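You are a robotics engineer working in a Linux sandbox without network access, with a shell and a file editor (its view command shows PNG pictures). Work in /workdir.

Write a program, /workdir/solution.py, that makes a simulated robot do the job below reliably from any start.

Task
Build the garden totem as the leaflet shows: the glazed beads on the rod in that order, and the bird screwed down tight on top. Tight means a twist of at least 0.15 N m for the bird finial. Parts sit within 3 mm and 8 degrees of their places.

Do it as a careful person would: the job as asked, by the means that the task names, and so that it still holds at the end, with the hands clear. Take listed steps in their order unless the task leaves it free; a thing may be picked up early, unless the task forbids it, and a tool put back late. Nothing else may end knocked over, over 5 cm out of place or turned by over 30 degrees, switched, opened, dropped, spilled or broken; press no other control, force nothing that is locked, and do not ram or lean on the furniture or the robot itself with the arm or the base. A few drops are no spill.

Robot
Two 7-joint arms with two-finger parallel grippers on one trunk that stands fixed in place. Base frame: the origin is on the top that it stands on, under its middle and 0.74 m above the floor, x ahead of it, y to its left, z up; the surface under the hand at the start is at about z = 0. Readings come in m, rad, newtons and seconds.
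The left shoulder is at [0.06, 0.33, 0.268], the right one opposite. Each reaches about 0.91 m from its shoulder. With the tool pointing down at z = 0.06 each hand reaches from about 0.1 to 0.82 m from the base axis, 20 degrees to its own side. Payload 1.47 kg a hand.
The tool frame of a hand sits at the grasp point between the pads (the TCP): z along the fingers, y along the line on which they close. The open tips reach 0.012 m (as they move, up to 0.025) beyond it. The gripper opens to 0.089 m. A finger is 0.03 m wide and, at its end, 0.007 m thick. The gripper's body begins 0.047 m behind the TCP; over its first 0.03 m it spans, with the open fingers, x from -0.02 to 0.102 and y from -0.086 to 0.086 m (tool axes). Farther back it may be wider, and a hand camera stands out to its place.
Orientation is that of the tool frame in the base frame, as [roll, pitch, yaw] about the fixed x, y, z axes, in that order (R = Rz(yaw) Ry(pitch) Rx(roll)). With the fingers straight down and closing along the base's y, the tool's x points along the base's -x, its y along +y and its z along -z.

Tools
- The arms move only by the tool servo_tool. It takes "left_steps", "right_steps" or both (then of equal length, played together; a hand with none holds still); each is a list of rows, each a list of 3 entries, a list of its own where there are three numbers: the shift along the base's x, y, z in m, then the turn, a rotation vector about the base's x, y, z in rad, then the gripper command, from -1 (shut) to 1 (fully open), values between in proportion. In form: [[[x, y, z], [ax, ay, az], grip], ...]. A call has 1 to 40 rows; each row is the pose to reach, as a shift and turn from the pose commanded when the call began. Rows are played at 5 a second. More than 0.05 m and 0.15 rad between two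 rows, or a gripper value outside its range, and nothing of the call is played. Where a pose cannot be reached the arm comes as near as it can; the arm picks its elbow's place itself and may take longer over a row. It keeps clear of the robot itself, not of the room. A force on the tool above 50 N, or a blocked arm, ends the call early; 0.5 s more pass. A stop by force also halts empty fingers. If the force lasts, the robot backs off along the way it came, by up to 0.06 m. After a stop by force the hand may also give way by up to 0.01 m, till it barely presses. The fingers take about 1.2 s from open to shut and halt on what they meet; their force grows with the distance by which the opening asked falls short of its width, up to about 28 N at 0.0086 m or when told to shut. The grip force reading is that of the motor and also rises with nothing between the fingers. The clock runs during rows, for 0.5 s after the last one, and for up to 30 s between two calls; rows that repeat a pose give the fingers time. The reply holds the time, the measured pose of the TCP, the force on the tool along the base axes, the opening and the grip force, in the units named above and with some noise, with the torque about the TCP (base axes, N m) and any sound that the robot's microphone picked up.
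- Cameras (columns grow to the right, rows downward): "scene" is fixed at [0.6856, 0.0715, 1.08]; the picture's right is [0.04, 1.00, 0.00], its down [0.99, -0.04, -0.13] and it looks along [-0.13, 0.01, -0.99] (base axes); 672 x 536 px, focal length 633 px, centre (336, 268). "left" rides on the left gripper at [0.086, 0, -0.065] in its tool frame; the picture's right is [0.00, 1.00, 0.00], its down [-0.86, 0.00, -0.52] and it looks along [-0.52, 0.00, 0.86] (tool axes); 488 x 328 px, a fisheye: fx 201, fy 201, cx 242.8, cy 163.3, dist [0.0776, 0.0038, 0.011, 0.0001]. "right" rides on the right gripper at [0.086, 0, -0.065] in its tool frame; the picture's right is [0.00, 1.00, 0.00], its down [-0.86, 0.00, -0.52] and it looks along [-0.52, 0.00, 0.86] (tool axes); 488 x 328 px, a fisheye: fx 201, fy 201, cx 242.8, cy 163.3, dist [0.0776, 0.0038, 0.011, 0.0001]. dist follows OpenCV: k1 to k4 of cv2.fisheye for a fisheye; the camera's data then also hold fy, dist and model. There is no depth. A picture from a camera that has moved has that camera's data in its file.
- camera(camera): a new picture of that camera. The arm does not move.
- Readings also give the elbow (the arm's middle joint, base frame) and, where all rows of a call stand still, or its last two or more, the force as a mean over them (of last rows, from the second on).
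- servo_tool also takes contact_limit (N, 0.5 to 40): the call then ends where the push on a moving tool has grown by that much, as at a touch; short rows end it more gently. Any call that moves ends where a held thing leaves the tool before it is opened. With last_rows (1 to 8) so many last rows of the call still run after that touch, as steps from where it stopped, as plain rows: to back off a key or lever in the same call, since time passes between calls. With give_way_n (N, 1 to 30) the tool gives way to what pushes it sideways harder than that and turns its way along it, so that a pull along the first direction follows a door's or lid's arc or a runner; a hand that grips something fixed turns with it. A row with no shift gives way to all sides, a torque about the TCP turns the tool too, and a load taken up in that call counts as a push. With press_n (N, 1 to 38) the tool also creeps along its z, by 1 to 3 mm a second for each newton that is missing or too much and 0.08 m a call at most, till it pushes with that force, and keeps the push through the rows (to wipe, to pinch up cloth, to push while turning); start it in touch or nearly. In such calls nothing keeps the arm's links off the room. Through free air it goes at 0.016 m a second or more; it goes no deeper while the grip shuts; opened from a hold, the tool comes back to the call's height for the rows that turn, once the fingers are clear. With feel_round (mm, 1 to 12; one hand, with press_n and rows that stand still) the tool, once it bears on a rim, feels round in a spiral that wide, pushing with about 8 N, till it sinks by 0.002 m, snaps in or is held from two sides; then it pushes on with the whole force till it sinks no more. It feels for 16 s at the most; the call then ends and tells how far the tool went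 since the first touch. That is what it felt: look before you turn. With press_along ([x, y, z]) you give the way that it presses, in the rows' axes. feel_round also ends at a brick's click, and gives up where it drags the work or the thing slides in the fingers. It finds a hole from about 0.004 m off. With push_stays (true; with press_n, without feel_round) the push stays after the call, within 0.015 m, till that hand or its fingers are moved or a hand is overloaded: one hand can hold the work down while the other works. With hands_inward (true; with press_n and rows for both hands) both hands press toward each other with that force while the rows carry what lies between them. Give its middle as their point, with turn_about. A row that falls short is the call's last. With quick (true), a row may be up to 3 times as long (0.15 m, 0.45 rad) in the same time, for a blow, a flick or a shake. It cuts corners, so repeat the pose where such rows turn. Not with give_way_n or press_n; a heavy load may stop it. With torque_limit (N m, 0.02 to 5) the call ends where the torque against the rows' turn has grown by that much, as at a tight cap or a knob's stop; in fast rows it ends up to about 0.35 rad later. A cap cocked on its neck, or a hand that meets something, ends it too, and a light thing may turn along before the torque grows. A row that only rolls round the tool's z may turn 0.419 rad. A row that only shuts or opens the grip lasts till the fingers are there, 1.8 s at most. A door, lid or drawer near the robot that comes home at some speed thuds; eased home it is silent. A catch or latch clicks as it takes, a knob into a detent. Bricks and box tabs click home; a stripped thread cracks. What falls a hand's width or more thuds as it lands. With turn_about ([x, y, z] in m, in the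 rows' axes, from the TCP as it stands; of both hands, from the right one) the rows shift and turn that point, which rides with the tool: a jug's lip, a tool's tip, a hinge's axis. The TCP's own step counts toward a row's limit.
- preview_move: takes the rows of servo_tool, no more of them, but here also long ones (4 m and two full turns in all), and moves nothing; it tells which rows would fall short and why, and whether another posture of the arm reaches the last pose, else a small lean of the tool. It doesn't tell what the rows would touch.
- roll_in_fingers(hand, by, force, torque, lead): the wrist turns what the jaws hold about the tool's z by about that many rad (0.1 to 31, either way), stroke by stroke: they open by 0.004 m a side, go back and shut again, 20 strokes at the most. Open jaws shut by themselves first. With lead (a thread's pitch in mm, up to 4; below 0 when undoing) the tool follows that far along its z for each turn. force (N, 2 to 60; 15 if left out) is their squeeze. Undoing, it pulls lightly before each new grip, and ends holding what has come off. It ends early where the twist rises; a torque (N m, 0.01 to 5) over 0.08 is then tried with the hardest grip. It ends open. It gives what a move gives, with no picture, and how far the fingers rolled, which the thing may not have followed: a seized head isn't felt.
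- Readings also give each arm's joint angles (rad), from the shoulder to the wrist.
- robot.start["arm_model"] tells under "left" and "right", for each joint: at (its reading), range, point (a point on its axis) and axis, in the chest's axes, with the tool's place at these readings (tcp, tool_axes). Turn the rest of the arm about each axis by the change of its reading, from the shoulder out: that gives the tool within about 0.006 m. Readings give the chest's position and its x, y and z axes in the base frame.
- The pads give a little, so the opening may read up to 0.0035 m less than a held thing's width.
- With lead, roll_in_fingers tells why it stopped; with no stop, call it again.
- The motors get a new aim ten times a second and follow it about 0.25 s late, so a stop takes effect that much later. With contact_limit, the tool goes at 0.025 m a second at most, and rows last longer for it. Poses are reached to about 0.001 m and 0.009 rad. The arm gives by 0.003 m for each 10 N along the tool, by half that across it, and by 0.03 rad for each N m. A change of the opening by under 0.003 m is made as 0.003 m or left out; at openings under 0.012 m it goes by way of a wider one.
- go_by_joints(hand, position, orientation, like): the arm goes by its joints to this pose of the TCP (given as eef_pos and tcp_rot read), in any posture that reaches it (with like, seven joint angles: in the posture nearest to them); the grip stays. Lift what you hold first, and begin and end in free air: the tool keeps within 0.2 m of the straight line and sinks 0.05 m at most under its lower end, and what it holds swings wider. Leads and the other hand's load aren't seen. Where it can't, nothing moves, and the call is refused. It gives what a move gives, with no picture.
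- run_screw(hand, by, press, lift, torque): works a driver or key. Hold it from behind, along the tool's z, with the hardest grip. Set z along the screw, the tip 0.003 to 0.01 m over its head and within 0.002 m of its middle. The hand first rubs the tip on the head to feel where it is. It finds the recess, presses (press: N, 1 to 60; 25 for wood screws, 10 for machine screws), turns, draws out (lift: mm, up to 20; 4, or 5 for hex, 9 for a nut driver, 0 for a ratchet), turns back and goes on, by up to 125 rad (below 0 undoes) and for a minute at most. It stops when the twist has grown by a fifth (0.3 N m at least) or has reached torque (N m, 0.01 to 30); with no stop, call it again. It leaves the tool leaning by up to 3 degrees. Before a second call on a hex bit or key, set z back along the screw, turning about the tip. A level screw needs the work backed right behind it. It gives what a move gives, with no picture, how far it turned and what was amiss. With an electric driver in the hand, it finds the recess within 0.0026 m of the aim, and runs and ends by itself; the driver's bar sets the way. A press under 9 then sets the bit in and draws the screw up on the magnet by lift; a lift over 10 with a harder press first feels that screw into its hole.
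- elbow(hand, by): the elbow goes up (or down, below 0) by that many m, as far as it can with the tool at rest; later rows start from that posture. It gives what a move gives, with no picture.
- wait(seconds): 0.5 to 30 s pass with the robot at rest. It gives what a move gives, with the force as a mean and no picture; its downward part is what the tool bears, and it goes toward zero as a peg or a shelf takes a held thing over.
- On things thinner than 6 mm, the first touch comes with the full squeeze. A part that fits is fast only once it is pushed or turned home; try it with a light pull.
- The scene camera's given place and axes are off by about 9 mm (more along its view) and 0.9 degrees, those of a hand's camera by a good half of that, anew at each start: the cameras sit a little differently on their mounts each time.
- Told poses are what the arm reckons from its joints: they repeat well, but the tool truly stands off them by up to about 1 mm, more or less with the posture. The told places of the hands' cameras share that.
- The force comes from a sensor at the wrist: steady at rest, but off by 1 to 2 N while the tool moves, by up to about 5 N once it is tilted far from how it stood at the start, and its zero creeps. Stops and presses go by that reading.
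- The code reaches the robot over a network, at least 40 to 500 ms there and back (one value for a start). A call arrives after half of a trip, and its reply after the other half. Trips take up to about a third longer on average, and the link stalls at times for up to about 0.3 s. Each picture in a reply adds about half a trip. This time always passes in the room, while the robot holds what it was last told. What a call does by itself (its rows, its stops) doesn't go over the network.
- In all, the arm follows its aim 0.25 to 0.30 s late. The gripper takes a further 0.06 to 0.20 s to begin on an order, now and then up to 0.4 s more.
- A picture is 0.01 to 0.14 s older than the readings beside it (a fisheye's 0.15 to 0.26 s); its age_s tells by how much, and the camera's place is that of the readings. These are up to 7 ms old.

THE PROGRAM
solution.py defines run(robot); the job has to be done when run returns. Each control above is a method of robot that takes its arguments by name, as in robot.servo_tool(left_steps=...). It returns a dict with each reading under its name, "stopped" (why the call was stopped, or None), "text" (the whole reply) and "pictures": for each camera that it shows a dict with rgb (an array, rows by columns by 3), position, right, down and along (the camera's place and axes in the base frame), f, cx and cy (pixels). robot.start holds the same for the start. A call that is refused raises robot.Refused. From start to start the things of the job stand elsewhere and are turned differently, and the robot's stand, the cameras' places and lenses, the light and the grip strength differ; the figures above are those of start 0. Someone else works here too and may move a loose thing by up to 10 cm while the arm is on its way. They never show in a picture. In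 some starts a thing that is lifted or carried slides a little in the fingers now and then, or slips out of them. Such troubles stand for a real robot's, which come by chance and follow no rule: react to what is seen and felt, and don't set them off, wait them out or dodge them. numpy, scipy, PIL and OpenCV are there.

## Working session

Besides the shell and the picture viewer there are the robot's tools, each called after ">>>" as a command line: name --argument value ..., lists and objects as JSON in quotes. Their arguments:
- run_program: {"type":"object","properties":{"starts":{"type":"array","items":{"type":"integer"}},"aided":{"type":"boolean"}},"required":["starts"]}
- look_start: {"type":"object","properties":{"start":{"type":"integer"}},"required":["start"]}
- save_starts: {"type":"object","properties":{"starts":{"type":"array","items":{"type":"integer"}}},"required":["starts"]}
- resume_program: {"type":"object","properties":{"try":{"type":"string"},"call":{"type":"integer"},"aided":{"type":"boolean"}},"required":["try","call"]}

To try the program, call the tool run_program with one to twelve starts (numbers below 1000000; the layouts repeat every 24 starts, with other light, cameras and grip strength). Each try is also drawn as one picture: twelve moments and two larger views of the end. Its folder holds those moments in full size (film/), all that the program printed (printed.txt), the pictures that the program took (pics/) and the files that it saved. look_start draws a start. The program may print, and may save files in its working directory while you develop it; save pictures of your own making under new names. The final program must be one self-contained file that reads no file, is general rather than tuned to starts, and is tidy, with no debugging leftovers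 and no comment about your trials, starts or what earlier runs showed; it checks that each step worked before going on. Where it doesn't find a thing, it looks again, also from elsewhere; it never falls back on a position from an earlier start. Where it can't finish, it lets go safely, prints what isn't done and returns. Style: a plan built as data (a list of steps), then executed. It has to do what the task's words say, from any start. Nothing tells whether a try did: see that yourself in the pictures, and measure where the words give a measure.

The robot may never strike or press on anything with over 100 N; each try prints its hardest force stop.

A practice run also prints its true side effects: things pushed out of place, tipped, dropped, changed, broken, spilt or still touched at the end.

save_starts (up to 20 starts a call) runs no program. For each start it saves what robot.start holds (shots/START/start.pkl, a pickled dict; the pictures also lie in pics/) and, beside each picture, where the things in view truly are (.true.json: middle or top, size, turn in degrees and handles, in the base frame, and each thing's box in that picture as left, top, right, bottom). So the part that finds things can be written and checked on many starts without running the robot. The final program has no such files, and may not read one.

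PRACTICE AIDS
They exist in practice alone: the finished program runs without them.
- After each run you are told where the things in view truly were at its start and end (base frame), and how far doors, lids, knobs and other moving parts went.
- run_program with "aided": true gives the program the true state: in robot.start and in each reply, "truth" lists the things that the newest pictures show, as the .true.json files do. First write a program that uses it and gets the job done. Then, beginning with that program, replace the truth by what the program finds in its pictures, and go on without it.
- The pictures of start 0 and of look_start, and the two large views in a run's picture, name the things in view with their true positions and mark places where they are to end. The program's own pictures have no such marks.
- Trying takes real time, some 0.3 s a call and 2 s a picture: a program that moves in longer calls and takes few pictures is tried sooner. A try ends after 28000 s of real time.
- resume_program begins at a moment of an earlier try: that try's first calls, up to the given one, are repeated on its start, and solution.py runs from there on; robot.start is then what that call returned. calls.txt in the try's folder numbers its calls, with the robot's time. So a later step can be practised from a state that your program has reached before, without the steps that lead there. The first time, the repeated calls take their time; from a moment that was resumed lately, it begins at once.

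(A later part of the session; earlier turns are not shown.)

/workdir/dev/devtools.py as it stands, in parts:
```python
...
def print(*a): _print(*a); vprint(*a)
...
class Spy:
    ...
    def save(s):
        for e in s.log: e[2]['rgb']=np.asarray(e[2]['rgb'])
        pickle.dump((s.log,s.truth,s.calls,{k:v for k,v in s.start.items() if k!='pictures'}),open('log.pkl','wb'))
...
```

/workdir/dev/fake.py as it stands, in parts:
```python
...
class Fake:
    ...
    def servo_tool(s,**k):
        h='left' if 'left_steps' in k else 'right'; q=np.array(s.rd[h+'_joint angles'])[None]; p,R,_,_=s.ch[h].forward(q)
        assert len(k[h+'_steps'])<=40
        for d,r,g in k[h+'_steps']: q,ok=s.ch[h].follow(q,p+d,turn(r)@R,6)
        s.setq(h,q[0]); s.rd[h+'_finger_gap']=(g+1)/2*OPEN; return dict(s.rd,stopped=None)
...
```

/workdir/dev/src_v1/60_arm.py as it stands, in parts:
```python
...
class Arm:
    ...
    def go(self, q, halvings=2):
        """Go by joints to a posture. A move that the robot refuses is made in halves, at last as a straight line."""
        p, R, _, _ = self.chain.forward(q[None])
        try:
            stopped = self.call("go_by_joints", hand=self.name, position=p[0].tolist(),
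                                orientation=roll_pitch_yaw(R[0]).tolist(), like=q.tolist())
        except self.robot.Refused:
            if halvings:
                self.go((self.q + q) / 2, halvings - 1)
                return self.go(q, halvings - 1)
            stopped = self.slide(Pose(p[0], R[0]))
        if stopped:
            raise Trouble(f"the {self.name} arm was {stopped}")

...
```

>>> run_program --starts '[228,229,230,231,232,233,234,235,236,237,238,239]'

```text
start 228: the program ran to its end; ended at 890 s after 452 calls; force stops 0; side effects: none; picture: runs/036_start228/film.png
truly, at the start (base frame, m): ribbed drum bead middle [0.693, 0.076, 0.031], turned 67.0 degrees; disc bead middle [0.714, 0.297, 0.02], turned 93.0 degrees; ball bead middle [0.584, 0.069, 0.032], turned 13.0 degrees; fluted bead middle [0.415, 0.149, 0.021], turned -88.0 degrees; cone bead middle [0.424, 0.223, 0.029], turned 17.0 degrees; barrel bead middle [0.489, 0.303, 0.025], turned 63.0 degrees; bird finial middle [0.22, 0.165, 0.014], turned -81.0 degrees; garden totem leaflet middle [0.542, -0.122, 0.133], turned -171.0 degrees; totem foot middle [0.56, 0.185, 0.12], turned 180.0 degrees; totem ware board middle [0.56, 0.205, 0.006], turned 180.0 degrees
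truly, at the end (base frame, m): ribbed drum bead middle [0.561, 0.185, 0.063], turned 67.0 degrees; disc bead middle [0.561, 0.185, 0.09], turned 93.0 degrees; ball bead middle [0.561, 0.184, 0.118], turned 58.0 degrees; fluted bead middle [0.56, 0.185, 0.147], turned -74.0 degrees; cone bead middle [0.561, 0.185, 0.172], turned -10.0 degrees; barrel bead middle [0.561, 0.184, 0.202], turned 67.0 degrees; bird finial middle [0.561, 0.184, 0.242], turned 71.0 degrees; garden totem leaflet middle [0.542, -0.122, 0.133], turned -171.0 degrees
Trouble in the step 'put the barrel bead on the rod': the barrel does not go onto the rod
The totem is built and the bird is tight.

start 229: the program ran to its end; ended at 1094 s after 645 calls; force stops 0; side effects: totem flower on the floor; picture: runs/036_start229/film.png
truly, at the start (base frame, m): ribbed drum bead middle [0.113, 0.133, 0.019], turned -38.0 degrees; disc bead middle [0.78, 0.327, 0.017], turned -56.0 degrees; ball bead middle [0.618, 0.295, 0.032], turned -165.0 degrees; fluted bead middle [0.525, 0.341, 0.021], turned -141.0 degrees; cone bead middle [0.229, 0.15, 0.029], turned 73.0 degrees; barrel bead middle [0.5, 0.037, 0.017], turned 169.0 degrees; bird finial middle [0.397, 0.356, 0.021], turned -40.0 degrees; totem foot middle [0.46, 0.185, 0.12], turned -180.0 degrees; garden totem leaflet middle [0.448, -0.123, 0.133], turned 175.0 degrees; totem ware board middle [0.46, 0.205, 0.006], turned -180.0 degrees; lozenge bead middle [0.705, 0.135, 0.029], turned -180.0 degrees
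truly, at the end (base frame, m): ribbed drum bead middle [0.459, 0.18, 0.063], turned -97.0 degrees; disc bead middle [0.459, 0.18, 0.09], turned 3.0 degrees; ball bead middle [0.459, 0.18, 0.118], turned -150.0 degrees; cone bead middle [0.228, 0.146, 0.029], turned 73.0 degrees; barrel bead middle [0.5, 0.037, 0.017], turned 169.0 degrees; bird finial middle [0.397, 0.355, 0.018], turned -48.0 degrees; garden totem leaflet middle [0.448, -0.123, 0.133], turned 175.0 degrees
Trouble in the step 'put the fluted bead on the rod': the left hand was stopped in row 1 (left hand): the held thing left the tool; the commanded pose is now the measured one
Trouble in the step 'put the fluted bead on the rod': the fluted is nowhere to be seen
Trouble in the step 'put the fluted bead on the rod': the fluted is nowhere to be seen
Trouble in the step 'put the fluted bead on the rod': the fluted is nowhere to be seen
Trouble in the step 'put the fluted bead on the rod': the fluted is nowhere to be seen
Trouble in the step 'put the fluted bead on the rod': the fluted is nowhere to be seen
Trouble in the step 'put the fluted bead on the rod': the fluted is nowhere to be seen
Trouble in the step 'put the fluted bead on the rod': the fluted is nowhere to be seen
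Trouble in the step 'put the fluted bead on the rod': the fluted is nowhere to be seen
Trouble in the step 'put the fluted bead on the rod': the fluted is nowhere to be seen
Not done: put the fluted bead on the rod
Not done: put the cone bead on the rod
Not done: put the barrel bead on the rod
Not done: screw the bird down tight

start 230: the program ran to its end; ended at 898 s after 472 calls; force stops 0; side effects: none; picture: runs/036_start230/film.png
truly, at the start (base frame, m): ribbed drum bead middle [0.647, -0.091, 0.031], turned 69.0 degrees; disc bead middle [0.17, -0.274, 0.02], turned 173.0 degrees; ball bead middle [0.448, -0.322, 0.032], turned -158.0 degrees; fluted bead middle [0.7, -0.356, 0.017], turned 78.0 degrees; cone bead middle [0.539, -0.363, 0.023], turned 156.0 degrees; barrel bead middle [0.372, -0.327, 0.025], turned -132.0 degrees; bird finial middle [0.767, -0.119, 0.017], turned -75.0 degrees; garden totem leaflet middle [0.433, 0.126, 0.133], turned -6.0 degrees; totem foot middle [0.44, -0.185, 0.12], turned 0.0 degrees; totem ware board middle [0.44, -0.205, 0.006], turned 0.0 degrees; lozenge bead middle [0.195, -0.135, 0.029], turned 0.0 degrees
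truly, at the end (base frame, m): ribbed drum bead middle [0.44, -0.186, 0.063], turned 84.0 degrees; disc bead middle [0.44, -0.186, 0.09], turned 153.0 degrees; ball bead middle [0.44, -0.186, 0.118], turned -158.0 degrees; fluted bead middle [0.441, -0.185, 0.147], turned 124.0 degrees; cone bead middle [0.44, -0.185, 0.172], turned -169.0 degrees; barrel bead middle [0.44, -0.186, 0.202], turned -159.0 degrees; bird finial middle [0.441, -0.186, 0.242], turned -171.0 degrees; garden totem leaflet middle [0.433, 0.126, 0.133], turned -6.0 degrees
Trouble in the step 'put the disc bead on the rod': the fingers did not close on the disc as expected
The totem is built and the bird is tight.

start 231: the program ran to its end; ended at 845 s after 427 calls; force stops 0; side effects: none; picture: runs/036_start231/film.png
truly, at the start (base frame, m): ribbed drum bead middle [0.7, 0.08, 0.031], turned 133.0 degrees; disc bead middle [0.7, 0.197, 0.02], turned -145.0 degrees; ball bead middle [0.739, 0.368, 0.02], turned -72.0 degrees; fluted bead middle [0.342, 0.314, 0.021], turned -122.0 degrees; cone bead middle [0.528, 0.367, 0.023], turned -21.0 degrees; barrel bead middle [0.819, 0.329, 0.025], turned -72.0 degrees; bird finial middle [0.305, 0.184, 0.026], turned 91.0 degrees; garden totem leaflet middle [0.594, -0.112, 0.133], turned -169.0 degrees; totem foot middle [0.56, 0.185, 0.12], turned 180.0 degrees; totem ware board middle [0.56, 0.205, 0.006], turned 180.0 degrees
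truly, at the end (base frame, m): ribbed drum bead middle [0.561, 0.186, 0.063], turned -152.0 degrees; disc bead middle [0.561, 0.185, 0.09], turned 126.0 degrees; ball bead middle [0.56, 0.186, 0.118], turned -90.0 degrees; fluted bead middle [0.561, 0.186, 0.147], turned 164.0 degrees; cone bead middle [0.561, 0.186, 0.172], turned -73.0 degrees; barrel bead middle [0.56, 0.185, 0.202], turned -43.0 degrees; bird finial middle [0.561, 0.185, 0.242], turned 11.0 degrees; garden totem leaflet middle [0.594, -0.112, 0.133], turned -169.0 degrees
The totem is built and the bird is tight.

start 232: the program ran to its end; ended at 1193 s after 698 calls; force stops 0; side effects: totem cone on the floor; picture: runs/036_start232/film.png
truly, at the start (base frame, m): ribbed drum bead middle [0.58, 0.05, 0.031], turned -10.0 degrees; disc bead middle [0.361, -0.162, 0.02], turned -144.0 degrees; ball bead middle [0.502, -0.167, 0.032], turned 91.0 degrees; fluted bead middle [0.593, 0.238, 0.021], turned -173.0 degrees; cone bead middle [0.617, -0.082, 0.022], turned 121.0 degrees; barrel bead middle [0.577, -0.376, 0.013], turned 99.0 degrees; bird finial middle [0.456, 0.161, 0.026], turned -3.0 degrees; lozenge bead middle [0.385, -0.255, 0.029], turned 90.0 degrees; totem foot middle [0.435, -0.01, 0.12], turned 90.0 degrees; totem ware board middle [0.455, -0.01, 0.006], turned 90.0 degrees; garden totem leaflet middle [0.193, 0.004, 0.133], turned 88.0 degrees
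truly, at the end (base frame, m): ribbed drum bead middle [0.435, -0.01, 0.063], turned -69.0 degrees; disc bead middle [0.434, -0.01, 0.09], turned -143.0 degrees; ball bead middle [0.436, -0.011, 0.118], turned 134.0 degrees; fluted bead middle [0.435, -0.01, 0.147], turned 142.0 degrees; cone bead middle [1.305, -0.39, -0.723], turned 114.0 degrees; barrel bead middle [0.577, -0.376, 0.013], turned 99.0 degrees; bird finial middle [0.456, 0.161, 0.026], turned -3.0 degrees
Trouble in the step 'put the cone bead on the rod': the cone has slipped out of the fingers
Trouble in the step 'put the cone bead on the rod': the cone is nowhere to be seen
Trouble in the step 'put the cone bead on the rod': the cone is nowhere to be seen
Trouble in the step 'put the cone bead on the rod': the cone is nowhere to be seen
Trouble in the step 'put the cone bead on the rod': the cone is nowhere to be seen
Trouble in the step 'put the cone bead on the rod': the cone is nowhere to be seen
Trouble in the step 'put the cone bead on the rod': the cone is nowhere to be seen
Trouble in the step 'put the cone bead on the rod': the cone is nowhere to be seen
Trouble in the step 'put the cone bead on the rod': the cone is nowhere to be seen
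Trouble in the step 'put the cone bead on the rod': the cone is nowhere to be seen
Not done: put the cone bead on the rod
Not done: put the barrel bead on the rod
Not done: screw the bird down tight

start 233: the program ran to its end; ended at 814 s after 424 calls; force stops 0; side effects: none; picture: runs/036_start233/film.png
truly, at the start (base frame, m): ribbed drum bead middle [0.35, 0.146, 0.031], turned -168.0 degrees; disc bead middle [0.586, -0.205, 0.02], turned -135.0 degrees; ball bead middle [0.35, -0.173, 0.032], turned -177.0 degrees; fluted bead middle [0.613, -0.017, 0.016], turned 153.0 degrees; cone bead middle [0.345, 0.291, 0.029], turned -33.0 degrees; barrel bead middle [0.562, -0.094, 0.025], turned 176.0 degrees; bird finial middle [0.464, 0.277, 0.026], turned 71.0 degrees; totem foot middle [0.435, -0.01, 0.12], turned 90.0 degrees; garden totem leaflet middle [0.176, 0.032, 0.133], turned 91.0 degrees; totem ware board middle [0.455, -0.01, 0.006], turned 90.0 degrees; lozenge bead middle [0.385, -0.255, 0.029], turned 90.0 degrees
truly, at the end (base frame, m): ribbed drum bead middle [0.435, -0.009, 0.063], turned -139.0 degrees; disc bead middle [0.436, -0.009, 0.09], turned -129.0 degrees; ball bead middle [0.434, -0.009, 0.118], turned 119.0 degrees; fluted bead middle [0.436, -0.009, 0.147], turned 107.0 degrees; cone bead middle [0.434, -0.01, 0.172], turned -121.0 degrees; barrel bead middle [0.435, -0.009, 0.202], turned 173.0 degrees; bird finial middle [0.435, -0.01, 0.242], turned 81.0 degrees
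The totem is built and the bird is tight.

start 234: the program ran to its end; ended at 946 s after 420 calls; force stops 0; side effects: none; picture: runs/036_start234/film.png
truly, at the start (base frame, m): ribbed drum bead middle [0.337, 0.246, 0.031], turned -60.0 degrees; disc bead middle [0.545, -0.197, 0.02], turned 10.0 degrees; ball bead middle [0.316, -0.076, 0.032], turned 145.0 degrees; fluted bead middle [0.591, 0.205, 0.021], turned -45.0 degrees; cone bead middle [0.576, 0.118, 0.029], turned 50.0 degrees; barrel bead middle [0.565, -0.075, 0.025], turned -145.0 degrees; bird finial middle [0.292, 0.378, 0.015], turned 153.0 degrees; lozenge bead middle [0.385, -0.155, 0.029], turned 90.0 degrees; totem foot middle [0.435, 0.09, 0.12], turned 90.0 degrees; totem ware board middle [0.455, 0.09, 0.006], turned 90.0 degrees; garden totem leaflet middle [0.159, 0.038, 0.133], turned 89.0 degrees
truly, at the end (base frame, m): ribbed drum bead middle [0.435, 0.09, 0.063], turned 15.0 degrees; disc bead middle [0.435, 0.091, 0.09], turned -49.0 degrees; ball bead middle [0.436, 0.091, 0.118], turned 114.0 degrees; fluted bead middle [0.436, 0.09, 0.147], turned -15.0 degrees; cone bead middle [0.436, 0.091, 0.172], turned 19.0 degrees; barrel bead middle [0.436, 0.091, 0.202], turned -147.0 degrees; bird finial middle [0.436, 0.091, 0.242], turned -141.0 degrees
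The totem is built and the bird is tight.

start 235: the program ran to its end; ended at 1060 s after 460 calls; force stops 0; side effects: none; picture: runs/036_start235/film.png
truly, at the start (base frame, m): ribbed drum bead middle [0.444, 0.365, 0.026], turned -96.0 degrees; disc bead middle [0.826, 0.349, 0.019], turned -126.0 degrees; ball bead middle [0.683, 0.081, 0.032], turned 116.0 degrees; fluted bead middle [0.294, 0.237, 0.021], turned -74.0 degrees; cone bead middle [0.598, 0.337, 0.029], turned -89.0 degrees; barrel bead middle [0.756, 0.215, 0.025], turned -49.0 degrees; bird finial middle [0.322, 0.308, 0.026], turned -15.0 degrees; totem foot middle [0.56, 0.185, 0.12], turned -180.0 degrees; totem ware board middle [0.56, 0.205, 0.006], turned -180.0 degrees
truly, at the end (base frame, m): ribbed drum bead middle [0.562, 0.185, 0.063], turned -148.0 degrees; disc bead middle [0.561, 0.185, 0.09], turned -120.0 degrees; ball bead middle [0.561, 0.184, 0.118], turned 166.0 degrees; fluted bead middle [0.561, 0.184, 0.147], turned 1.0 degrees; cone bead middle [0.56, 0.185, 0.172], turned -102.0 degrees; barrel bead middle [0.561, 0.185, 0.202], turned -83.0 degrees; bird finial middle [0.561, 0.184, 0.242], turned 39.0 degrees; garden totem leaflet middle [0.581, -0.111, 0.133], turned -174.0 degrees
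Trouble in the step 'put the disc bead on the rod': the left hand was stopped in row 3 (left hand): the held thing left the tool; the commanded pose is now the measured one
Trouble in the step 'put the cone bead on the rod': the cone has slipped out of the fingers
Trouble in the step 'put the cone bead on the rod': the cone has slipped out of the fingers
The totem is built and the bird is tight.

start 236: the program ran to its end; ended at 852 s after 405 calls; force stops 0; side effects: none; picture: runs/036_start236/film.png
truly, at the start (base frame, m): ribbed drum bead middle [0.297, 0.184, 0.031], turned 29.0 degrees; disc bead middle [0.833, 0.293, 0.016], turned -27.0 degrees; ball bead middle [0.675, 0.162, 0.032], turned -95.0 degrees; fluted bead middle [0.268, 0.379, 0.021], turned -66.0 degrees; cone bead middle [0.462, 0.421, 0.022], turned 178.0 degrees; barrel bead middle [0.648, 0.361, 0.025], turned 77.0 degrees; bird finial middle [0.183, 0.13, 0.015], turned 147.0 degrees; garden totem leaflet middle [0.449, -0.058, 0.133], turned -179.0 degrees; totem foot middle [0.51, 0.235, 0.12], turned -180.0 degrees; totem ware board middle [0.51, 0.255, 0.006], turned -180.0 degrees; lozenge bead middle [0.755, 0.185, 0.029], turned -180.0 degrees
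truly, at the end (base frame, m): ribbed drum bead middle [0.511, 0.235, 0.063], turned 74.0 degrees; disc bead middle [0.511, 0.234, 0.09], turned 47.0 degrees; ball bead middle [0.511, 0.234, 0.118], turned -95.0 degrees; fluted bead middle [0.51, 0.235, 0.147], turned -173.0 degrees; cone bead middle [0.51, 0.235, 0.172], turned 151.0 degrees; barrel bead middle [0.51, 0.234, 0.202], turned 121.0 degrees; bird finial middle [0.511, 0.235, 0.242], turned 39.0 degrees; garden totem leaflet middle [0.449, -0.058, 0.133], turned -179.0 degrees
The totem is built and the bird is tight.

start 237: the program ran to its end; ended at 956 s after 491 calls; force stops 0; side effects: none; picture: runs/036_start237/film.png
truly, at the start (base frame, m): ribbed drum bead middle [0.551, 0.322, 0.031], turned -8.0 degrees; disc bead middle [0.334, -0.04, 0.02], turned -8.0 degrees; ball bead middle [0.57, 0.051, 0.032], turned 42.0 degrees; fluted bead middle [0.426, 0.364, 0.021], turned -114.0 degrees; cone bead middle [0.431, -0.034, 0.029], turned 29.0 degrees; barrel bead middle [0.552, 0.13, 0.025], turned 160.0 degrees; bird finial middle [0.621, 0.225, 0.015], turned -29.0 degrees; lozenge bead middle [0.385, -0.155, 0.029], turned 90.0 degrees; garden totem leaflet middle [0.181, 0.033, 0.133], turned 91.0 degrees; totem foot middle [0.435, 0.09, 0.12], turned 90.0 degrees; totem ware board middle [0.455, 0.09, 0.006], turned 90.0 degrees
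truly, at the end (base frame, m): ribbed drum bead middle [0.435, 0.091, 0.063], turned 108.0 degrees; disc bead middle [0.435, 0.09, 0.09], turned -38.0 degrees; ball bead middle [0.436, 0.09, 0.118], turned 27.0 degrees; fluted bead middle [0.435, 0.09, 0.147], turned 169.0 degrees; cone bead middle [0.436, 0.09, 0.172], turned 28.0 degrees; barrel bead middle [0.436, 0.09, 0.202], turned 131.0 degrees; bird finial middle [0.436, 0.09, 0.242], turned 101.0 degrees
Trouble in the step 'put the drum bead on the rod': the fingers did not close on the drum as expected
Trouble in the step 'put the drum bead on the rod': the drum has slipped out of the fingers
Trouble in the step 'put the drum bead on the rod': the left hand was stopped in row 4 (left hand): the force on the tool changed by as much as was asked; the commanded pose now lies on the row's line, as far along as the tool got
The totem is built and the bird is tight.

start 238: the program ran to its end; ended at 894 s after 397 calls; force stops 0; side effects: none; picture: runs/036_start238/film.png
truly, at the start (base frame, m): ribbed drum bead middle [0.336, 0.241, 0.031], turned 54.0 degrees; disc bead middle [0.491, -0.174, 0.02], turned -55.0 degrees; ball bead middle [0.594, 0.116, 0.032], turned -109.0 degrees; fluted bead middle [0.589, 0.344, 0.021], turned -130.0 degrees; cone bead middle [0.543, 0.237, 0.029], turned 9.0 degrees; barrel bead middle [0.613, 0.052, 0.013], turned -118.0 degrees; bird finial middle [0.331, 0.379, 0.026], turned -180.0 degrees; totem foot middle [0.435, 0.09, 0.12], turned 90.0 degrees; garden totem leaflet middle [0.167, 0.011, 0.133], turned 88.0 degrees; totem ware board middle [0.455, 0.09, 0.006], turned 90.0 degrees; lozenge bead middle [0.385, -0.155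, 0.029], turned 90.0 degrees
truly, at the end (base frame, m): ribbed drum bead middle [0.437, 0.091, 0.063], turned -65.0 degrees; disc bead middle [0.436, 0.091, 0.09], turned -40.0 degrees; ball bead middle [0.435, 0.091, 0.118], turned -124.0 degrees; fluted bead middle [0.436, 0.09, 0.147], turned -116.0 degrees; cone bead middle [0.436, 0.09, 0.172], turned -22.0 degrees; barrel bead middle [0.436, 0.091, 0.202], turned -62.0 degrees; bird finial middle [0.436, 0.09, 0.242], turned 98.0 degrees
The totem is built and the bird is tight.

start 239: the program ran to its end; ended at 793 s after 412 calls; force stops 0; side effects: none; picture: runs/036_start239/film.png
truly, at the start (base frame, m): ribbed drum bead middle [0.523, 0.234, 0.031], turned 94.0 degrees; disc bead middle [0.534, -0.338, 0.015], turned 17.0 degrees; ball bead middle [0.322, -0.154, 0.032], turned -63.0 degrees; fluted bead middle [0.298, 0.248, 0.016], turned -24.0 degrees; cone bead middle [0.607, -0.014, 0.025], turned 145.0 degrees; barrel bead middle [0.287, -0.05, 0.017], turned -77.0 degrees; bird finial middle [0.624, 0.222, 0.014], turned 65.0 degrees; totem foot middle [0.435, -0.01, 0.12], turned 90.0 degrees; garden totem leaflet middle [0.168, -0.023, 0.133], turned 92.0 degrees; lozenge bead middle [0.385, -0.255, 0.029], turned 90.0 degrees; totem ware board middle [0.455, -0.01, 0.006], turned 90.0 degrees
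truly, at the end (base frame, m): ribbed drum bead middle [0.437, -0.009, 0.063], turned 64.0 degrees; disc bead middle [0.436, -0.009, 0.09], turned -118.0 degrees; ball bead middle [0.436, -0.008, 0.118], turned -124.0 degrees; fluted bead middle [0.436, -0.009, 0.147], turned 37.0 degrees; cone bead middle [0.435, -0.009, 0.172], turned -141.0 degrees; barrel bead middle [0.435, -0.009, 0.202], turned 113.0 degrees; bird finial middle [0.436, -0.009, 0.242], turned 113.0 degrees
The totem is built and the bird is tight.
```

```bash
cd /workdir && cat > dev/f_sheet.py <<'E'
import sys,re,glob,os
from PIL import Image, ImageDraw
d=sys.argv[1]; names=sys.argv[3:]
ims=[Image.open(f'runs/{d}/pics/{n}.png').convert('RGB').resize((488,328)) for n in names]
W=Image.new('RGB',(488*3,328*((len(ims)+2)//3)))
for i,m in enumerate(ims): ImageDraw.Draw(m).text((4,4),names[i],fill='yellow'); W.paste(m,((i%3)*488,(i//3)*328))
W.save(sys.argv[2])
E
for s in 229 232; do ls runs/036_start$s/pics | grep png | head -56 | tail -36 | sed 's/.png//' | tr '\n' ' '; echo; done; sed -n 168,215p runs/036_start229/calls.txt | sed 's/_tool//;s/_by_joints//' | tr '\n' ';'; echo;  sed -n 255,310p runs/036_start232/calls.txt | sed 's/_tool//;s/_by_joints//' | tr '\n' ';'
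```

```text
083_right 087_right 090_right 094_right 097_right 101_right 104_right 108_right 114_left 120_right 123_right 127_right 130_right 135_right 139_right 142_right 146_right 149_right 157_left 164_left 188_left 192_left 196_left 201_left 209_left 231_left 235_left 238_left 243_left 249_left 270_left 274_left 277_left 281_left 291_left 294_left 
125_right 133_left 140_left 164_left 170_right 174_right 178_right 185_right 206_right 212_left 215_left 220_left 228_left 249_left 254_right 258_right 263_right 273_right 277_right 279_scene 283_left 289_right 296_left 302_right 305_right 308_right 316_right 322_left 327_right 332_right 334_scene 338_left 344_right 350_left 357_right 360_right 
168 261.6 s servo;169 261.7 s camera;170 265.9 s servo;171 267.7 s servo;172 269.6 s servo;173 273.1 s servo;174 275.7 s go;175 276.8 s servo;176 276.9 s camera;177 281.2 s servo;178 282.7 s servo;179 284.0 s servo;180 287.7 s servo;181 289.1 s servo;182 291.7 s servo;183 293.2 s servo;184 296.9 s servo;185 298.9 s servo;186 301.0 s servo;187 303.1 s servo;188 305.1 s servo;189 307.2 s servo;190 309.3 s servo;191 311.4 s servo;192 313.0 s servo;193 317.3 s servo;194 318.4 s servo;195 318.6 s camera;196 320.2 s go;197 322.1 s go;198 323.2 s servo;199 323.3 s camera;200 325.7 s go;201 326.8 s servo;202 326.9 s camera;203 329.2 s go;204 330.7 s servo;205 331.8 s servo;206 331.9 s camera;207 336.1 s servo;208 338.0 s servo;209 342.1 s servo;210 344.0 s go;211 345.0 s servo;212 345.2 s camera;213 349.6 s servo;214 351.0 s servo;215 352.3 s servo;
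255 479.2 s go;256 481.3 s go;257 484.5 s go;258 485.9 s go;259 486.9 s servo;260 487.1 s camera;261 489.1 s go;262 490.1 s servo;263 490.3 s camera;264 494.6 s go;265 495.7 s servo;266 495.9 s camera;267 499.3 s go;268 501.7 s go;269 503.0 s go;270 505.2 s go;271 507.0 s go;272 508.1 s servo;273 508.2 s camera;274 510.3 s go;275 512.0 s go;276 514.4 s go;277 516.5 s go;278 517.6 s servo;279 517.7 s camera;280 520.9 s go;281 523.0 s go;282 526.6 s go;283 527.7 s servo;284 527.9 s camera;285 529.9 s go;286 531.6 s go;287 532.7 s servo;288 532.8 s camera;289 536.1 s go;290 536.2 s camera;291 539.2 s go;292 541.5 s go;293 542.6 s servo;294 542.8 s camera;295 545.6 s go;296 546.8 s go;297 548.1 s go;298 550.5 s go;299 551.6 s servo;300 551.8 s camera;301 554.4 s go;302 556.3 s go;303 559.0 s go;304 561.2 s go;305 562.3 s servo;306 562.5 s camera;307 564.1 s go;308 566.5 s go;309 567.7 s go;310 570.7 s go;
```

View /workdir/runs/036_start229/film.png

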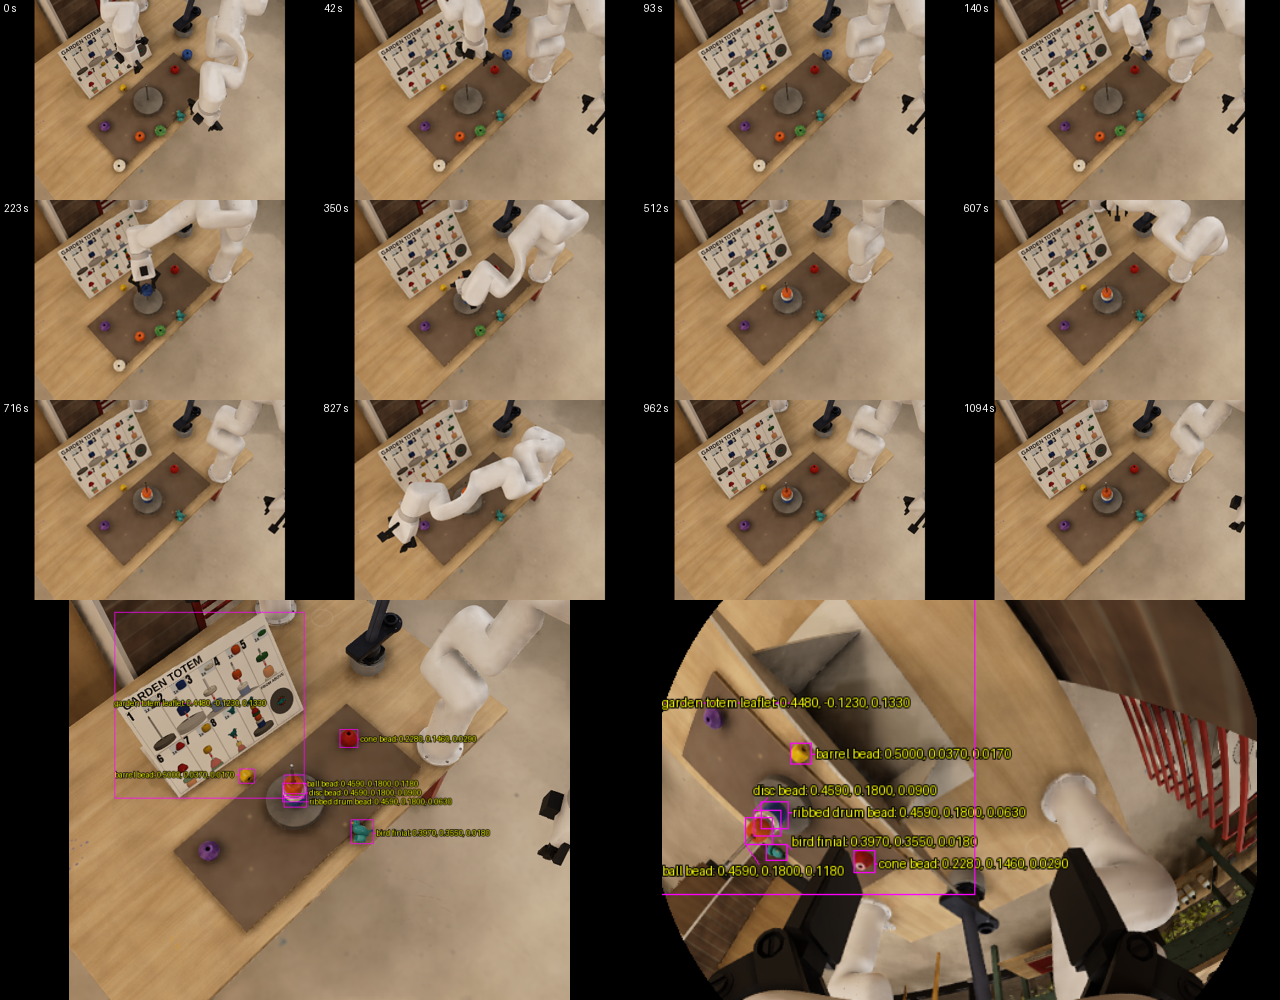

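```bash
cd /workdir && sed -n 215,250p runs/036_start229/calls.txt | sed 's/_tool//;s/_by_joints//' | tr '\n' ';'; echo; sed -n 205,235p runs/036_start232/calls.txt | sed 's/_tool//;s/_by_joints//' | tr '\n' ';'; echo; python dev/f_sheet.py 036_start229 view/a.png 274_left 277_left 281_left 291_left 294_left 270_left; python dev/f_sheet.py 036_start232 view/b.png 254_right 258_right 263_right; python -c "
from PIL import Image
a,b=Image.open('view/a.png'),Image.open('view/b.png'); W=Image.new('RGB',(a.width,a.height+b.height)); W.paste(a,(0,0)); W.paste(b,(0,a.height)); W.save('view/c.png')"
```

```text
215 352.3 s servo;216 356.0 s servo;217 357.5 s servo;218 360.0 s servo;219 361.4 s servo;220 364.9 s servo;221 367.0 s servo;222 369.1 s servo;223 371.1 s servo;224 373.2 s servo;225 375.3 s servo;226 377.4 s servo;227 378.8 s servo;228 380.9 s servo;229 385.2 s servo;230 386.2 s servo;231 386.4 s camera;232 387.9 s go;233 388.9 s servo;234 389.1 s camera;235 391.5 s go;236 392.6 s servo;237 392.7 s camera;238 395.3 s go;239 396.9 s servo;240 398.0 s servo;241 398.1 s camera;242 402.3 s servo;243 404.2 s servo;244 405.5 s servo;245 407.3 s servo;246 409.6 s servo;247 413.6 s servo;248 414.9 s go;249 415.9 s servo;250 416.1 s camera;
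205 393.6 s servo;206 395.1 s servo;207 396.8 s servo;208 401.2 s servo;209 402.3 s servo;210 402.4 s camera;211 404.7 s go;212 407.1 s go;213 410.8 s go;214 411.8 s servo;215 412.0 s camera;216 417.5 s go;217 418.6 s servo;218 418.7 s camera;219 420.9 s go;220 422.7 s go;221 424.0 s servo;222 425.1 s servo;223 425.2 s camera;224 429.4 s servo;225 431.3 s servo;226 433.2 s servo;227 435.1 s servo;228 438.8 s servo;229 440.6 s servo;230 442.2 s go;231 443.3 s servo;232 443.4 s camera;233 445.5 s go;234 447.3 s go;235 448.4 s servo;
```

View /workdir/view/c.png

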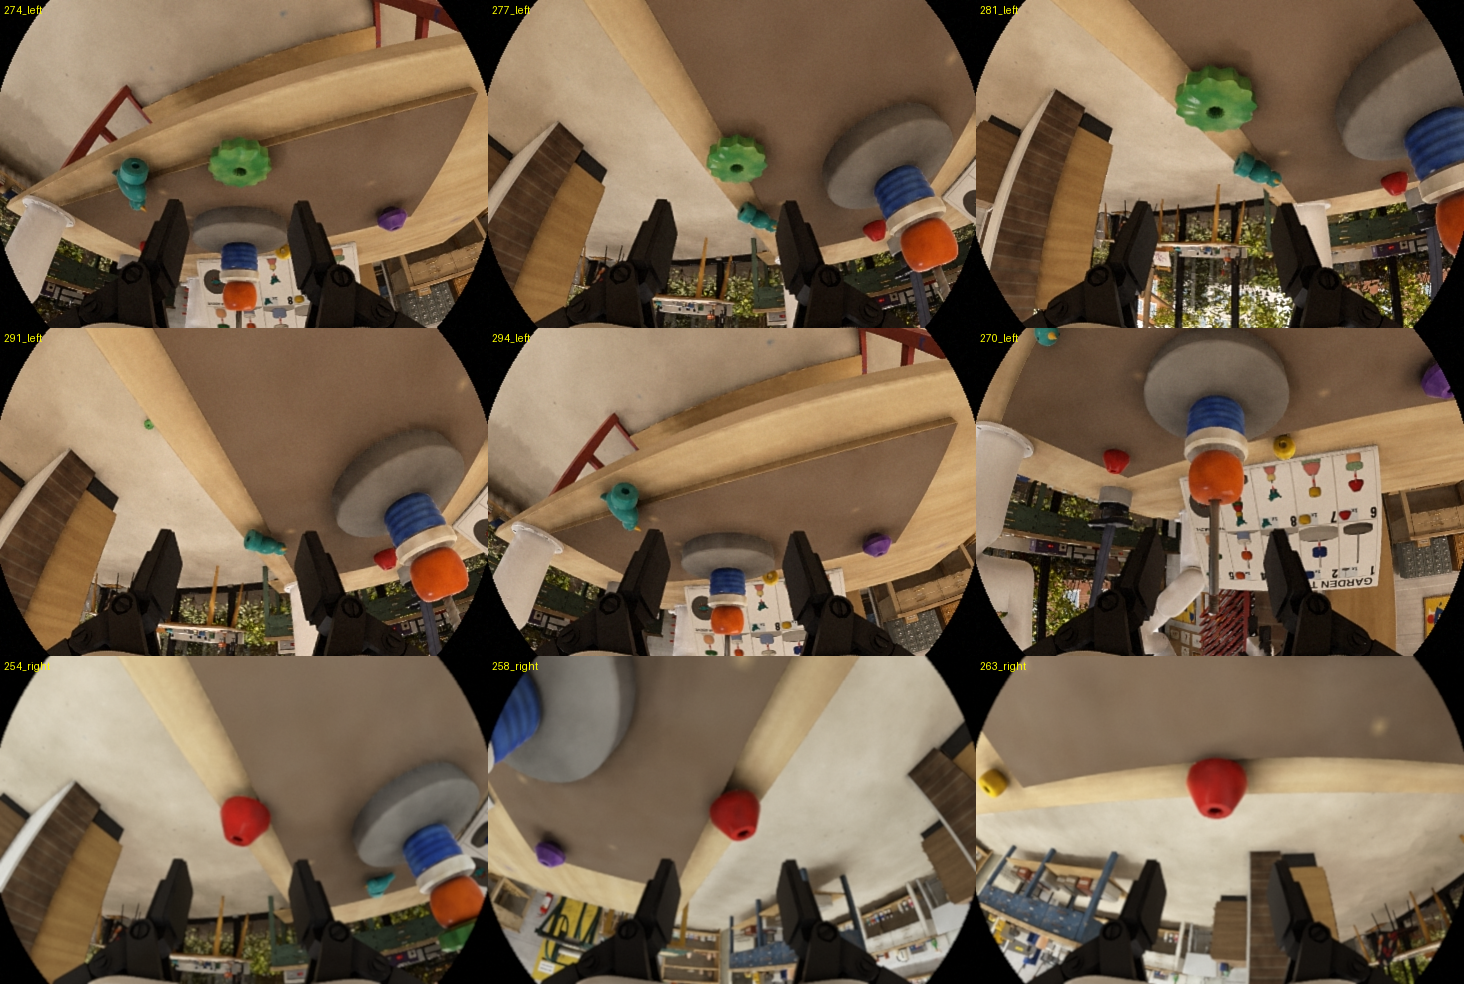

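```bash
cd /workdir && cat > solution.py <<'E'
import numpy as np
def show(tag,r):
    print(tag,r['t'],r['left_eef_pos'],r['left_tcp_rot'],'F',r['left_contact_force'],'gap',r['left_finger_gap'],r['left_grip_force'],r.get('stopped'))
    for t in r.get('truth') or []:
        if any(k in t['name'] for k in('fluted','board')): print('    ',t['name'],t['centre'],t['tilt'])
def run(robot):
    show('start',robot.start)
    show('pic',robot.camera(camera='left'))
    show('rest',robot.servo_tool(left_steps=[[[0,0,0],[0,0,0],-1]]*6))
    show('pic',robot.camera(camera='left'))
    show('open',robot.servo_tool(left_steps=[[[0,0,0],[0,0,0],0.554]]*3))
    show('pic',robot.camera(camera='left'))
E
```

```text
(no output)
```

>>> resume_program --try "036_start229" --call 244 --aided true

```text
start 229: the program crashed; ended at 406 s after 1 calls; force stops 0; side effects: totem flower on the floor; picture: runs/037_start229/film.png
truly, at the start (base frame, m): ribbed drum bead middle [0.113, 0.133, 0.019], turned -38.0 degrees; disc bead middle [0.78, 0.327, 0.017], turned -56.0 degrees; ball bead middle [0.618, 0.295, 0.032], turned -165.0 degrees; fluted bead middle [0.525, 0.341, 0.021], turned -141.0 degrees; cone bead middle [0.229, 0.15, 0.029], turned 73.0 degrees; barrel bead middle [0.5, 0.037, 0.017], turned 169.0 degrees; bird finial middle [0.397, 0.356, 0.021], turned -40.0 degrees; totem foot middle [0.46, 0.185, 0.12], turned -180.0 degrees; garden totem leaflet middle [0.448, -0.123, 0.133], turned 175.0 degrees; totem ware board middle [0.46, 0.205, 0.006], turned -180.0 degrees; lozenge bead middle [0.705, 0.135, 0.029], turned -180.0 degrees
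truly, at the end (base frame, m): ribbed drum bead middle [0.459, 0.18, 0.063], turned -97.0 degrees; disc bead middle [0.459, 0.18, 0.09], turned 3.0 degrees; ball bead middle [0.459, 0.18, 0.118], turned -150.0 degrees; cone bead middle [0.228, 0.146, 0.029], turned 73.0 degrees; barrel bead middle [0.5, 0.037, 0.017], turned 169.0 degrees; bird finial middle [0.397, 0.355, 0.018], turned -48.0 degrees; totem ware board middle [0.459, 0.2, 0.006], turned 180.0 degrees; totem foot middle [0.459, 0.181, 0.12], turned 180.0 degrees; lozenge bead middle [0.704, 0.13, 0.029], turned 180.0 degrees; garden totem leaflet middle [0.448, -0.123, 0.133], turned 175.0 degrees
start 405.5 [0.525, 0.3403, 0.0424] [-3.135, 0.579, -0.526] F [0.0, 0.6, 0.8] gap 0.0157 1.6 stopped in row 1 (left hand): the held thing left the tool; the commanded pose is now the measured one
     fluted bead [0.384, 0.917, -0.731] 1
     totem ware board [0.459, 0.2, 0.006] 0
Traceback (most recent call last):
  File "solution.py", line 8, in run
    show('pic',robot.camera(camera='left'))
    ~~~~^^^^^^^^^^^^^^^^^^^^^^^^^^^^^^^^^^^
  File "solution.py", line 3, in show
    print(tag,r['t'],r['left_eef_pos'],r['left_tcp_rot'],'F',r['left_contact_force'],'gap',r['left_finger_gap'],r['left_grip_force'],r.get('stopped'))
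              ~^^^^^
KeyError: 't'
```

```bash
cd /workdir && cat > solution.py <<'E'
import numpy as np
def show(tag,r):
    print(tag,[r.get(k) for k in('t','left_eef_pos','left_tcp_rot','left_contact_force','left_finger_gap','left_grip_force','stopped')])
    for t in r.get('truth') or []:
        if any(k in t['name'] for k in('fluted','board')): print('    ',t['name'],t['centre'],t['tilt'],t['yaw'])
def run(robot):
    show('start',robot.start)
    robot.camera(camera='left')
    show('shut',robot.servo_tool(left_steps=[[[0,0,0],[0,0,0],-1]]*3))
    robot.camera(camera='left')
    for k in range(5):
        show('up',robot.servo_tool(left_steps=[[[0,0,0.004],[0,0,0],-1]]*3,contact_limit=8))
    robot.camera(camera='left')
E
```

```text
(no output)
```

>>> resume_program --try "036_start229" --call 242 --aided true

```text
start 229: the program ran to its end; ended at 411 s after 9 calls; force stops 0; side effects: totem flower is still touched; picture: runs/038_start229/film.png
truly, at the start (base frame, m): ribbed drum bead middle [0.113, 0.133, 0.019], turned -38.0 degrees; disc bead middle [0.78, 0.327, 0.017], turned -56.0 degrees; ball bead middle [0.618, 0.295, 0.032], turned -165.0 degrees; fluted bead middle [0.525, 0.341, 0.021], turned -141.0 degrees; cone bead middle [0.229, 0.15, 0.029], turned 73.0 degrees; barrel bead middle [0.5, 0.037, 0.017], turned 169.0 degrees; bird finial middle [0.397, 0.356, 0.021], turned -40.0 degrees; totem foot middle [0.46, 0.185, 0.12], turned -180.0 degrees; garden totem leaflet middle [0.448, -0.123, 0.133], turned 175.0 degrees; totem ware board middle [0.46, 0.205, 0.006], turned -180.0 degrees; lozenge bead middle [0.705, 0.135, 0.029], turned -180.0 degrees
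truly, at the end (base frame, m): ribbed drum bead middle [0.46, 0.184, 0.063], turned -97.0 degrees; disc bead middle [0.46, 0.184, 0.09], turned 3.0 degrees; ball bead middle [0.461, 0.184, 0.118], turned -150.0 degrees; fluted bead middle [0.525, 0.34, 0.04], turned -140.0 degrees; cone bead middle [0.229, 0.15, 0.029], turned 73.0 degrees; barrel bead middle [0.5, 0.037, 0.017], turned 169.0 degrees; bird finial middle [0.397, 0.356, 0.021], turned -40.0 degrees; totem ware board middle [0.46, 0.205, 0.006], turned -180.0 degrees; totem foot middle [0.46, 0.185, 0.12], turned 180.0 degrees; lozenge bead middle [0.705, 0.135, 0.029], turned -180.0 degrees; garden totem leaflet middle [0.448, -0.123, 0.133], turned 175.0 degrees
start [402.3, [0.5251, 0.3396, 0.0405], [-3.14, 0.578, -0.524], [0.3, 0.7, 0.9], 0.0688, 0.1, None]
     fluted bead [0.525, 0.341, 0.021] 0 -141.0
     totem ware board [0.46, 0.205, 0.006] 0 -180.0
shut [404.4, [0.5251, 0.3396, 0.0407], [3.142, 0.578, -0.526], [0.3, 0.9, 0.9], 0.0531, 21.7, None]
     fluted bead [0.525, 0.34, 0.021] 0 -140.0
     totem ware board [0.46, 0.205, 0.006] 0 -180.0
up [405.9, [0.5246, 0.3396, 0.0442], [3.142, 0.578, -0.524], [0.2, 0.7, 0.2], 0.0531, 20.7, None]
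     fluted bead [0.524, 0.34, 0.025] 0 -140.0
     totem ware board [0.46, 0.205, 0.006] 0 -180.0
up [407.2, [0.5246, 0.3396, 0.048], [3.142, 0.578, -0.524], [0.1, 0.8, 0.2], 0.0531, 21.6, None]
     fluted bead [0.524, 0.34, 0.028] 0 -140.0
     totem ware board [0.46, 0.205, 0.006] 0 -180.0
up [408.5, [0.5243, 0.3398, 0.0517], [3.142, 0.578, -0.524], [0.0, 0.6, 0.0], 0.0531, 21.5, None]
     fluted bead [0.524, 0.34, 0.032] 0 -140.0
     totem ware board [0.46, 0.205, 0.006] 0 -180.0
up [409.7, [0.5248, 0.3395, 0.0561], [3.142, 0.578, -0.524], [0.1, 0.6, 0.0], 0.0531, 21.8, None]
     fluted bead [0.524, 0.34, 0.037] 0 -140.0
     totem ware board [0.46, 0.205, 0.006] 0 -180.0
up [411.0, [0.5251, 0.3397, 0.0603], [3.142, 0.578, -0.524], [0.2, 0.6, 0.2], 0.0531, 21.4, None]
     fluted bead [0.525, 0.34, 0.041] 0 -140.0
     totem ware board [0.46, 0.205, 0.006] 0 -180.0
```

```bash
cd /workdir && cat > solution.py <<'E'
import numpy as np
def show(tag,r):
    print(tag,[r.get(k) for k in('t','left_eef_pos','left_contact_force','left_ft_torque','left_finger_gap','left_grip_force','stopped')])
    for t in r.get('truth') or []:
        if any(k in t['name'] for k in('fluted','board')): print('    ',t['name'],t['centre'],t['tilt'],t['yaw'])
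def run(robot):
    show('start',robot.start)
    show('up',robot.servo_tool(left_steps=[[[0,0,0.01875],[0,0,0],-1]]*3,contact_limit=8))
    robot.camera(camera='left')
E
python dev/f_sheet.py 038_start229 view/a.png $(ls runs/038_start229/pics | grep left.png | sed 's/.png//' | tail -3)
```

```text
(no output)
```

>>> resume_program --try "036_start229" --call 243 --aided true

```text
start 229: the program ran to its end; ended at 406 s after 2 calls; force stops 0; side effects: totem flower on the floor; picture: runs/039_start229/film.png
truly, at the start (base frame, m): ribbed drum bead middle [0.113, 0.133, 0.019], turned -38.0 degrees; disc bead middle [0.78, 0.327, 0.017], turned -56.0 degrees; ball bead middle [0.618, 0.295, 0.032], turned -165.0 degrees; fluted bead middle [0.525, 0.341, 0.021], turned -141.0 degrees; cone bead middle [0.229, 0.15, 0.029], turned 73.0 degrees; barrel bead middle [0.5, 0.037, 0.017], turned 169.0 degrees; bird finial middle [0.397, 0.356, 0.021], turned -40.0 degrees; totem foot middle [0.46, 0.185, 0.12], turned -180.0 degrees; garden totem leaflet middle [0.448, -0.123, 0.133], turned 175.0 degrees; totem ware board middle [0.46, 0.205, 0.006], turned -180.0 degrees; lozenge bead middle [0.705, 0.135, 0.029], turned -180.0 degrees
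truly, at the end (base frame, m): ribbed drum bead middle [0.459, 0.18, 0.063], turned -97.0 degrees; disc bead middle [0.459, 0.18, 0.09], turned 3.0 degrees; ball bead middle [0.459, 0.18, 0.118], turned -150.0 degrees; cone bead middle [0.228, 0.146, 0.029], turned 73.0 degrees; barrel bead middle [0.5, 0.037, 0.017], turned 169.0 degrees; bird finial middle [0.397, 0.355, 0.018], turned -48.0 degrees; totem ware board middle [0.459, 0.2, 0.006], turned 180.0 degrees; totem foot middle [0.459, 0.181, 0.12], turned 180.0 degrees; lozenge bead middle [0.704, 0.13, 0.029], turned 180.0 degrees; garden totem leaflet middle [0.448, -0.123, 0.133], turned 175.0 degrees
start [404.2, [0.5252, 0.3398, 0.0407], [0.2, 0.7, 0.9], [-0.13, -0.04, 0.06], 0.0528, 22.0, None]
     fluted bead [0.525, 0.34, 0.021] 0 -140.0
     totem ware board [0.46, 0.205, 0.006] 0 -180.0
up [405.5, [0.5249, 0.3405, 0.0423], [0.0, 0.6, 0.8], [-0.11, -0.05, 0.04], 0.0157, 1.2, 'stopped in row 1 (left hand): the held thing left the tool; the commanded pose is now the measured one']
     fluted bead [0.384, 0.917, -0.731] 1 -40.0
     totem ware board [0.459, 0.2, 0.006] 0 180.0
```

View /workdir/view/a.png

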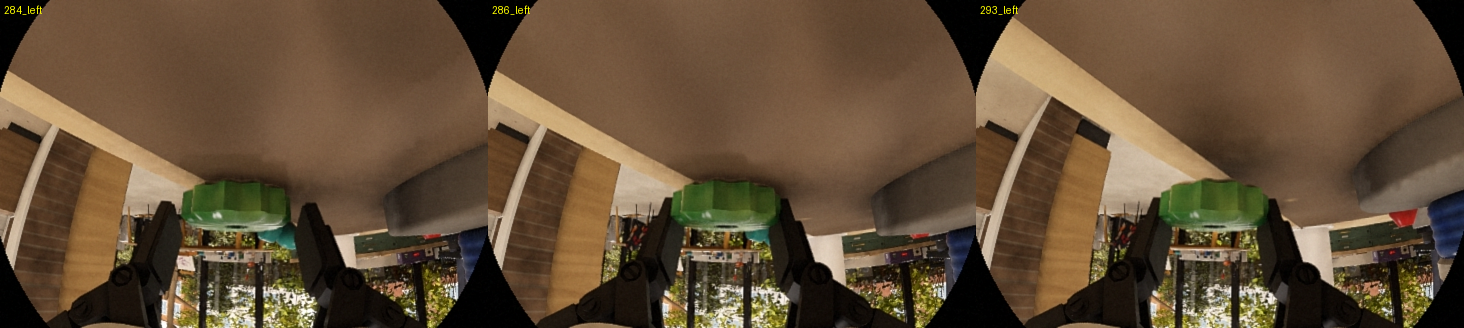

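```bash
cd /workdir && cat > solution.py <<'E'
import numpy as np
def show(tag,r):
    print(tag,[r.get(k) for k in('t','left_eef_pos','left_contact_force','left_finger_gap','left_grip_force','stopped')],[(t['centre'],t['tilt']) for t in r.get('truth') or [] if any(k in t['name'] for k in('fluted','board'))])
def run(robot):
    show('up',robot.servo_tool(left_steps=[[[0,0,0.025*min(k,3)],[0,0,0],-1] for k in range(1,6)],contact_limit=15))
E
```

```text
(no output)
```

>>> resume_program --try "036_start229" --call 243 --aided true

```text
start 229: the program ran to its end; ended at 406 s after 1 calls; force stops 0; side effects: totem flower on the floor; picture: runs/040_start229/film.png
truly, at the start (base frame, m): ribbed drum bead middle [0.113, 0.133, 0.019], turned -38.0 degrees; disc bead middle [0.78, 0.327, 0.017], turned -56.0 degrees; ball bead middle [0.618, 0.295, 0.032], turned -165.0 degrees; fluted bead middle [0.525, 0.341, 0.021], turned -141.0 degrees; cone bead middle [0.229, 0.15, 0.029], turned 73.0 degrees; barrel bead middle [0.5, 0.037, 0.017], turned 169.0 degrees; bird finial middle [0.397, 0.356, 0.021], turned -40.0 degrees; totem foot middle [0.46, 0.185, 0.12], turned -180.0 degrees; garden totem leaflet middle [0.448, -0.123, 0.133], turned 175.0 degrees; totem ware board middle [0.46, 0.205, 0.006], turned -180.0 degrees; lozenge bead middle [0.705, 0.135, 0.029], turned -180.0 degrees
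truly, at the end (base frame, m): ribbed drum bead middle [0.459, 0.18, 0.063], turned -97.0 degrees; disc bead middle [0.459, 0.18, 0.09], turned 3.0 degrees; ball bead middle [0.459, 0.18, 0.118], turned -150.0 degrees; fluted bead middle [0.384, 0.918, -0.731], turned -40.0 degrees; cone bead middle [0.228, 0.146, 0.029], turned 73.0 degrees; barrel bead middle [0.5, 0.037, 0.017], turned 169.0 degrees; bird finial middle [0.397, 0.355, 0.018], turned -48.0 degrees; totem ware board middle [0.459, 0.2, 0.006], turned 180.0 degrees; totem foot middle [0.459, 0.181, 0.12], turned 180.0 degrees; lozenge bead middle [0.704, 0.13, 0.029], turned 180.0 degrees; garden totem leaflet middle [0.448, -0.123, 0.133], turned 175.0 degrees
up [405.5, [0.5249, 0.3405, 0.0423], [0.0, 0.6, 0.8], 0.0157, 1.2, 'stopped in row 1 (left hand): the held thing left the tool; the commanded pose is now the measured one'] [([0.384, 0.917, -0.731], 1), ([0.459, 0.2, 0.006], 0)]
```

```bash
cd /workdir && cat > solution.py <<'E'
import numpy as np
def show(tag,r):
    print(tag,[r.get(k) for k in('t','left_eef_pos','left_contact_force','left_finger_gap','left_grip_force','stopped')],[(t['centre'],t['tilt']) for t in r.get('truth') or [] if any(k in t['name'] for k in('fluted','board'))])
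def run(robot):
    show('up',robot.servo_tool(left_steps=[[[0,0,0.001*min(k,5)],[0,0,0],-1] for k in range(1,8)],contact_limit=8))
    show('up',robot.servo_tool(left_steps=[[[0,0,0.025*min(k,3)],[0,0,0],-1] for k in range(1,6)],contact_limit=15))
E
```

```text
(no output)
```

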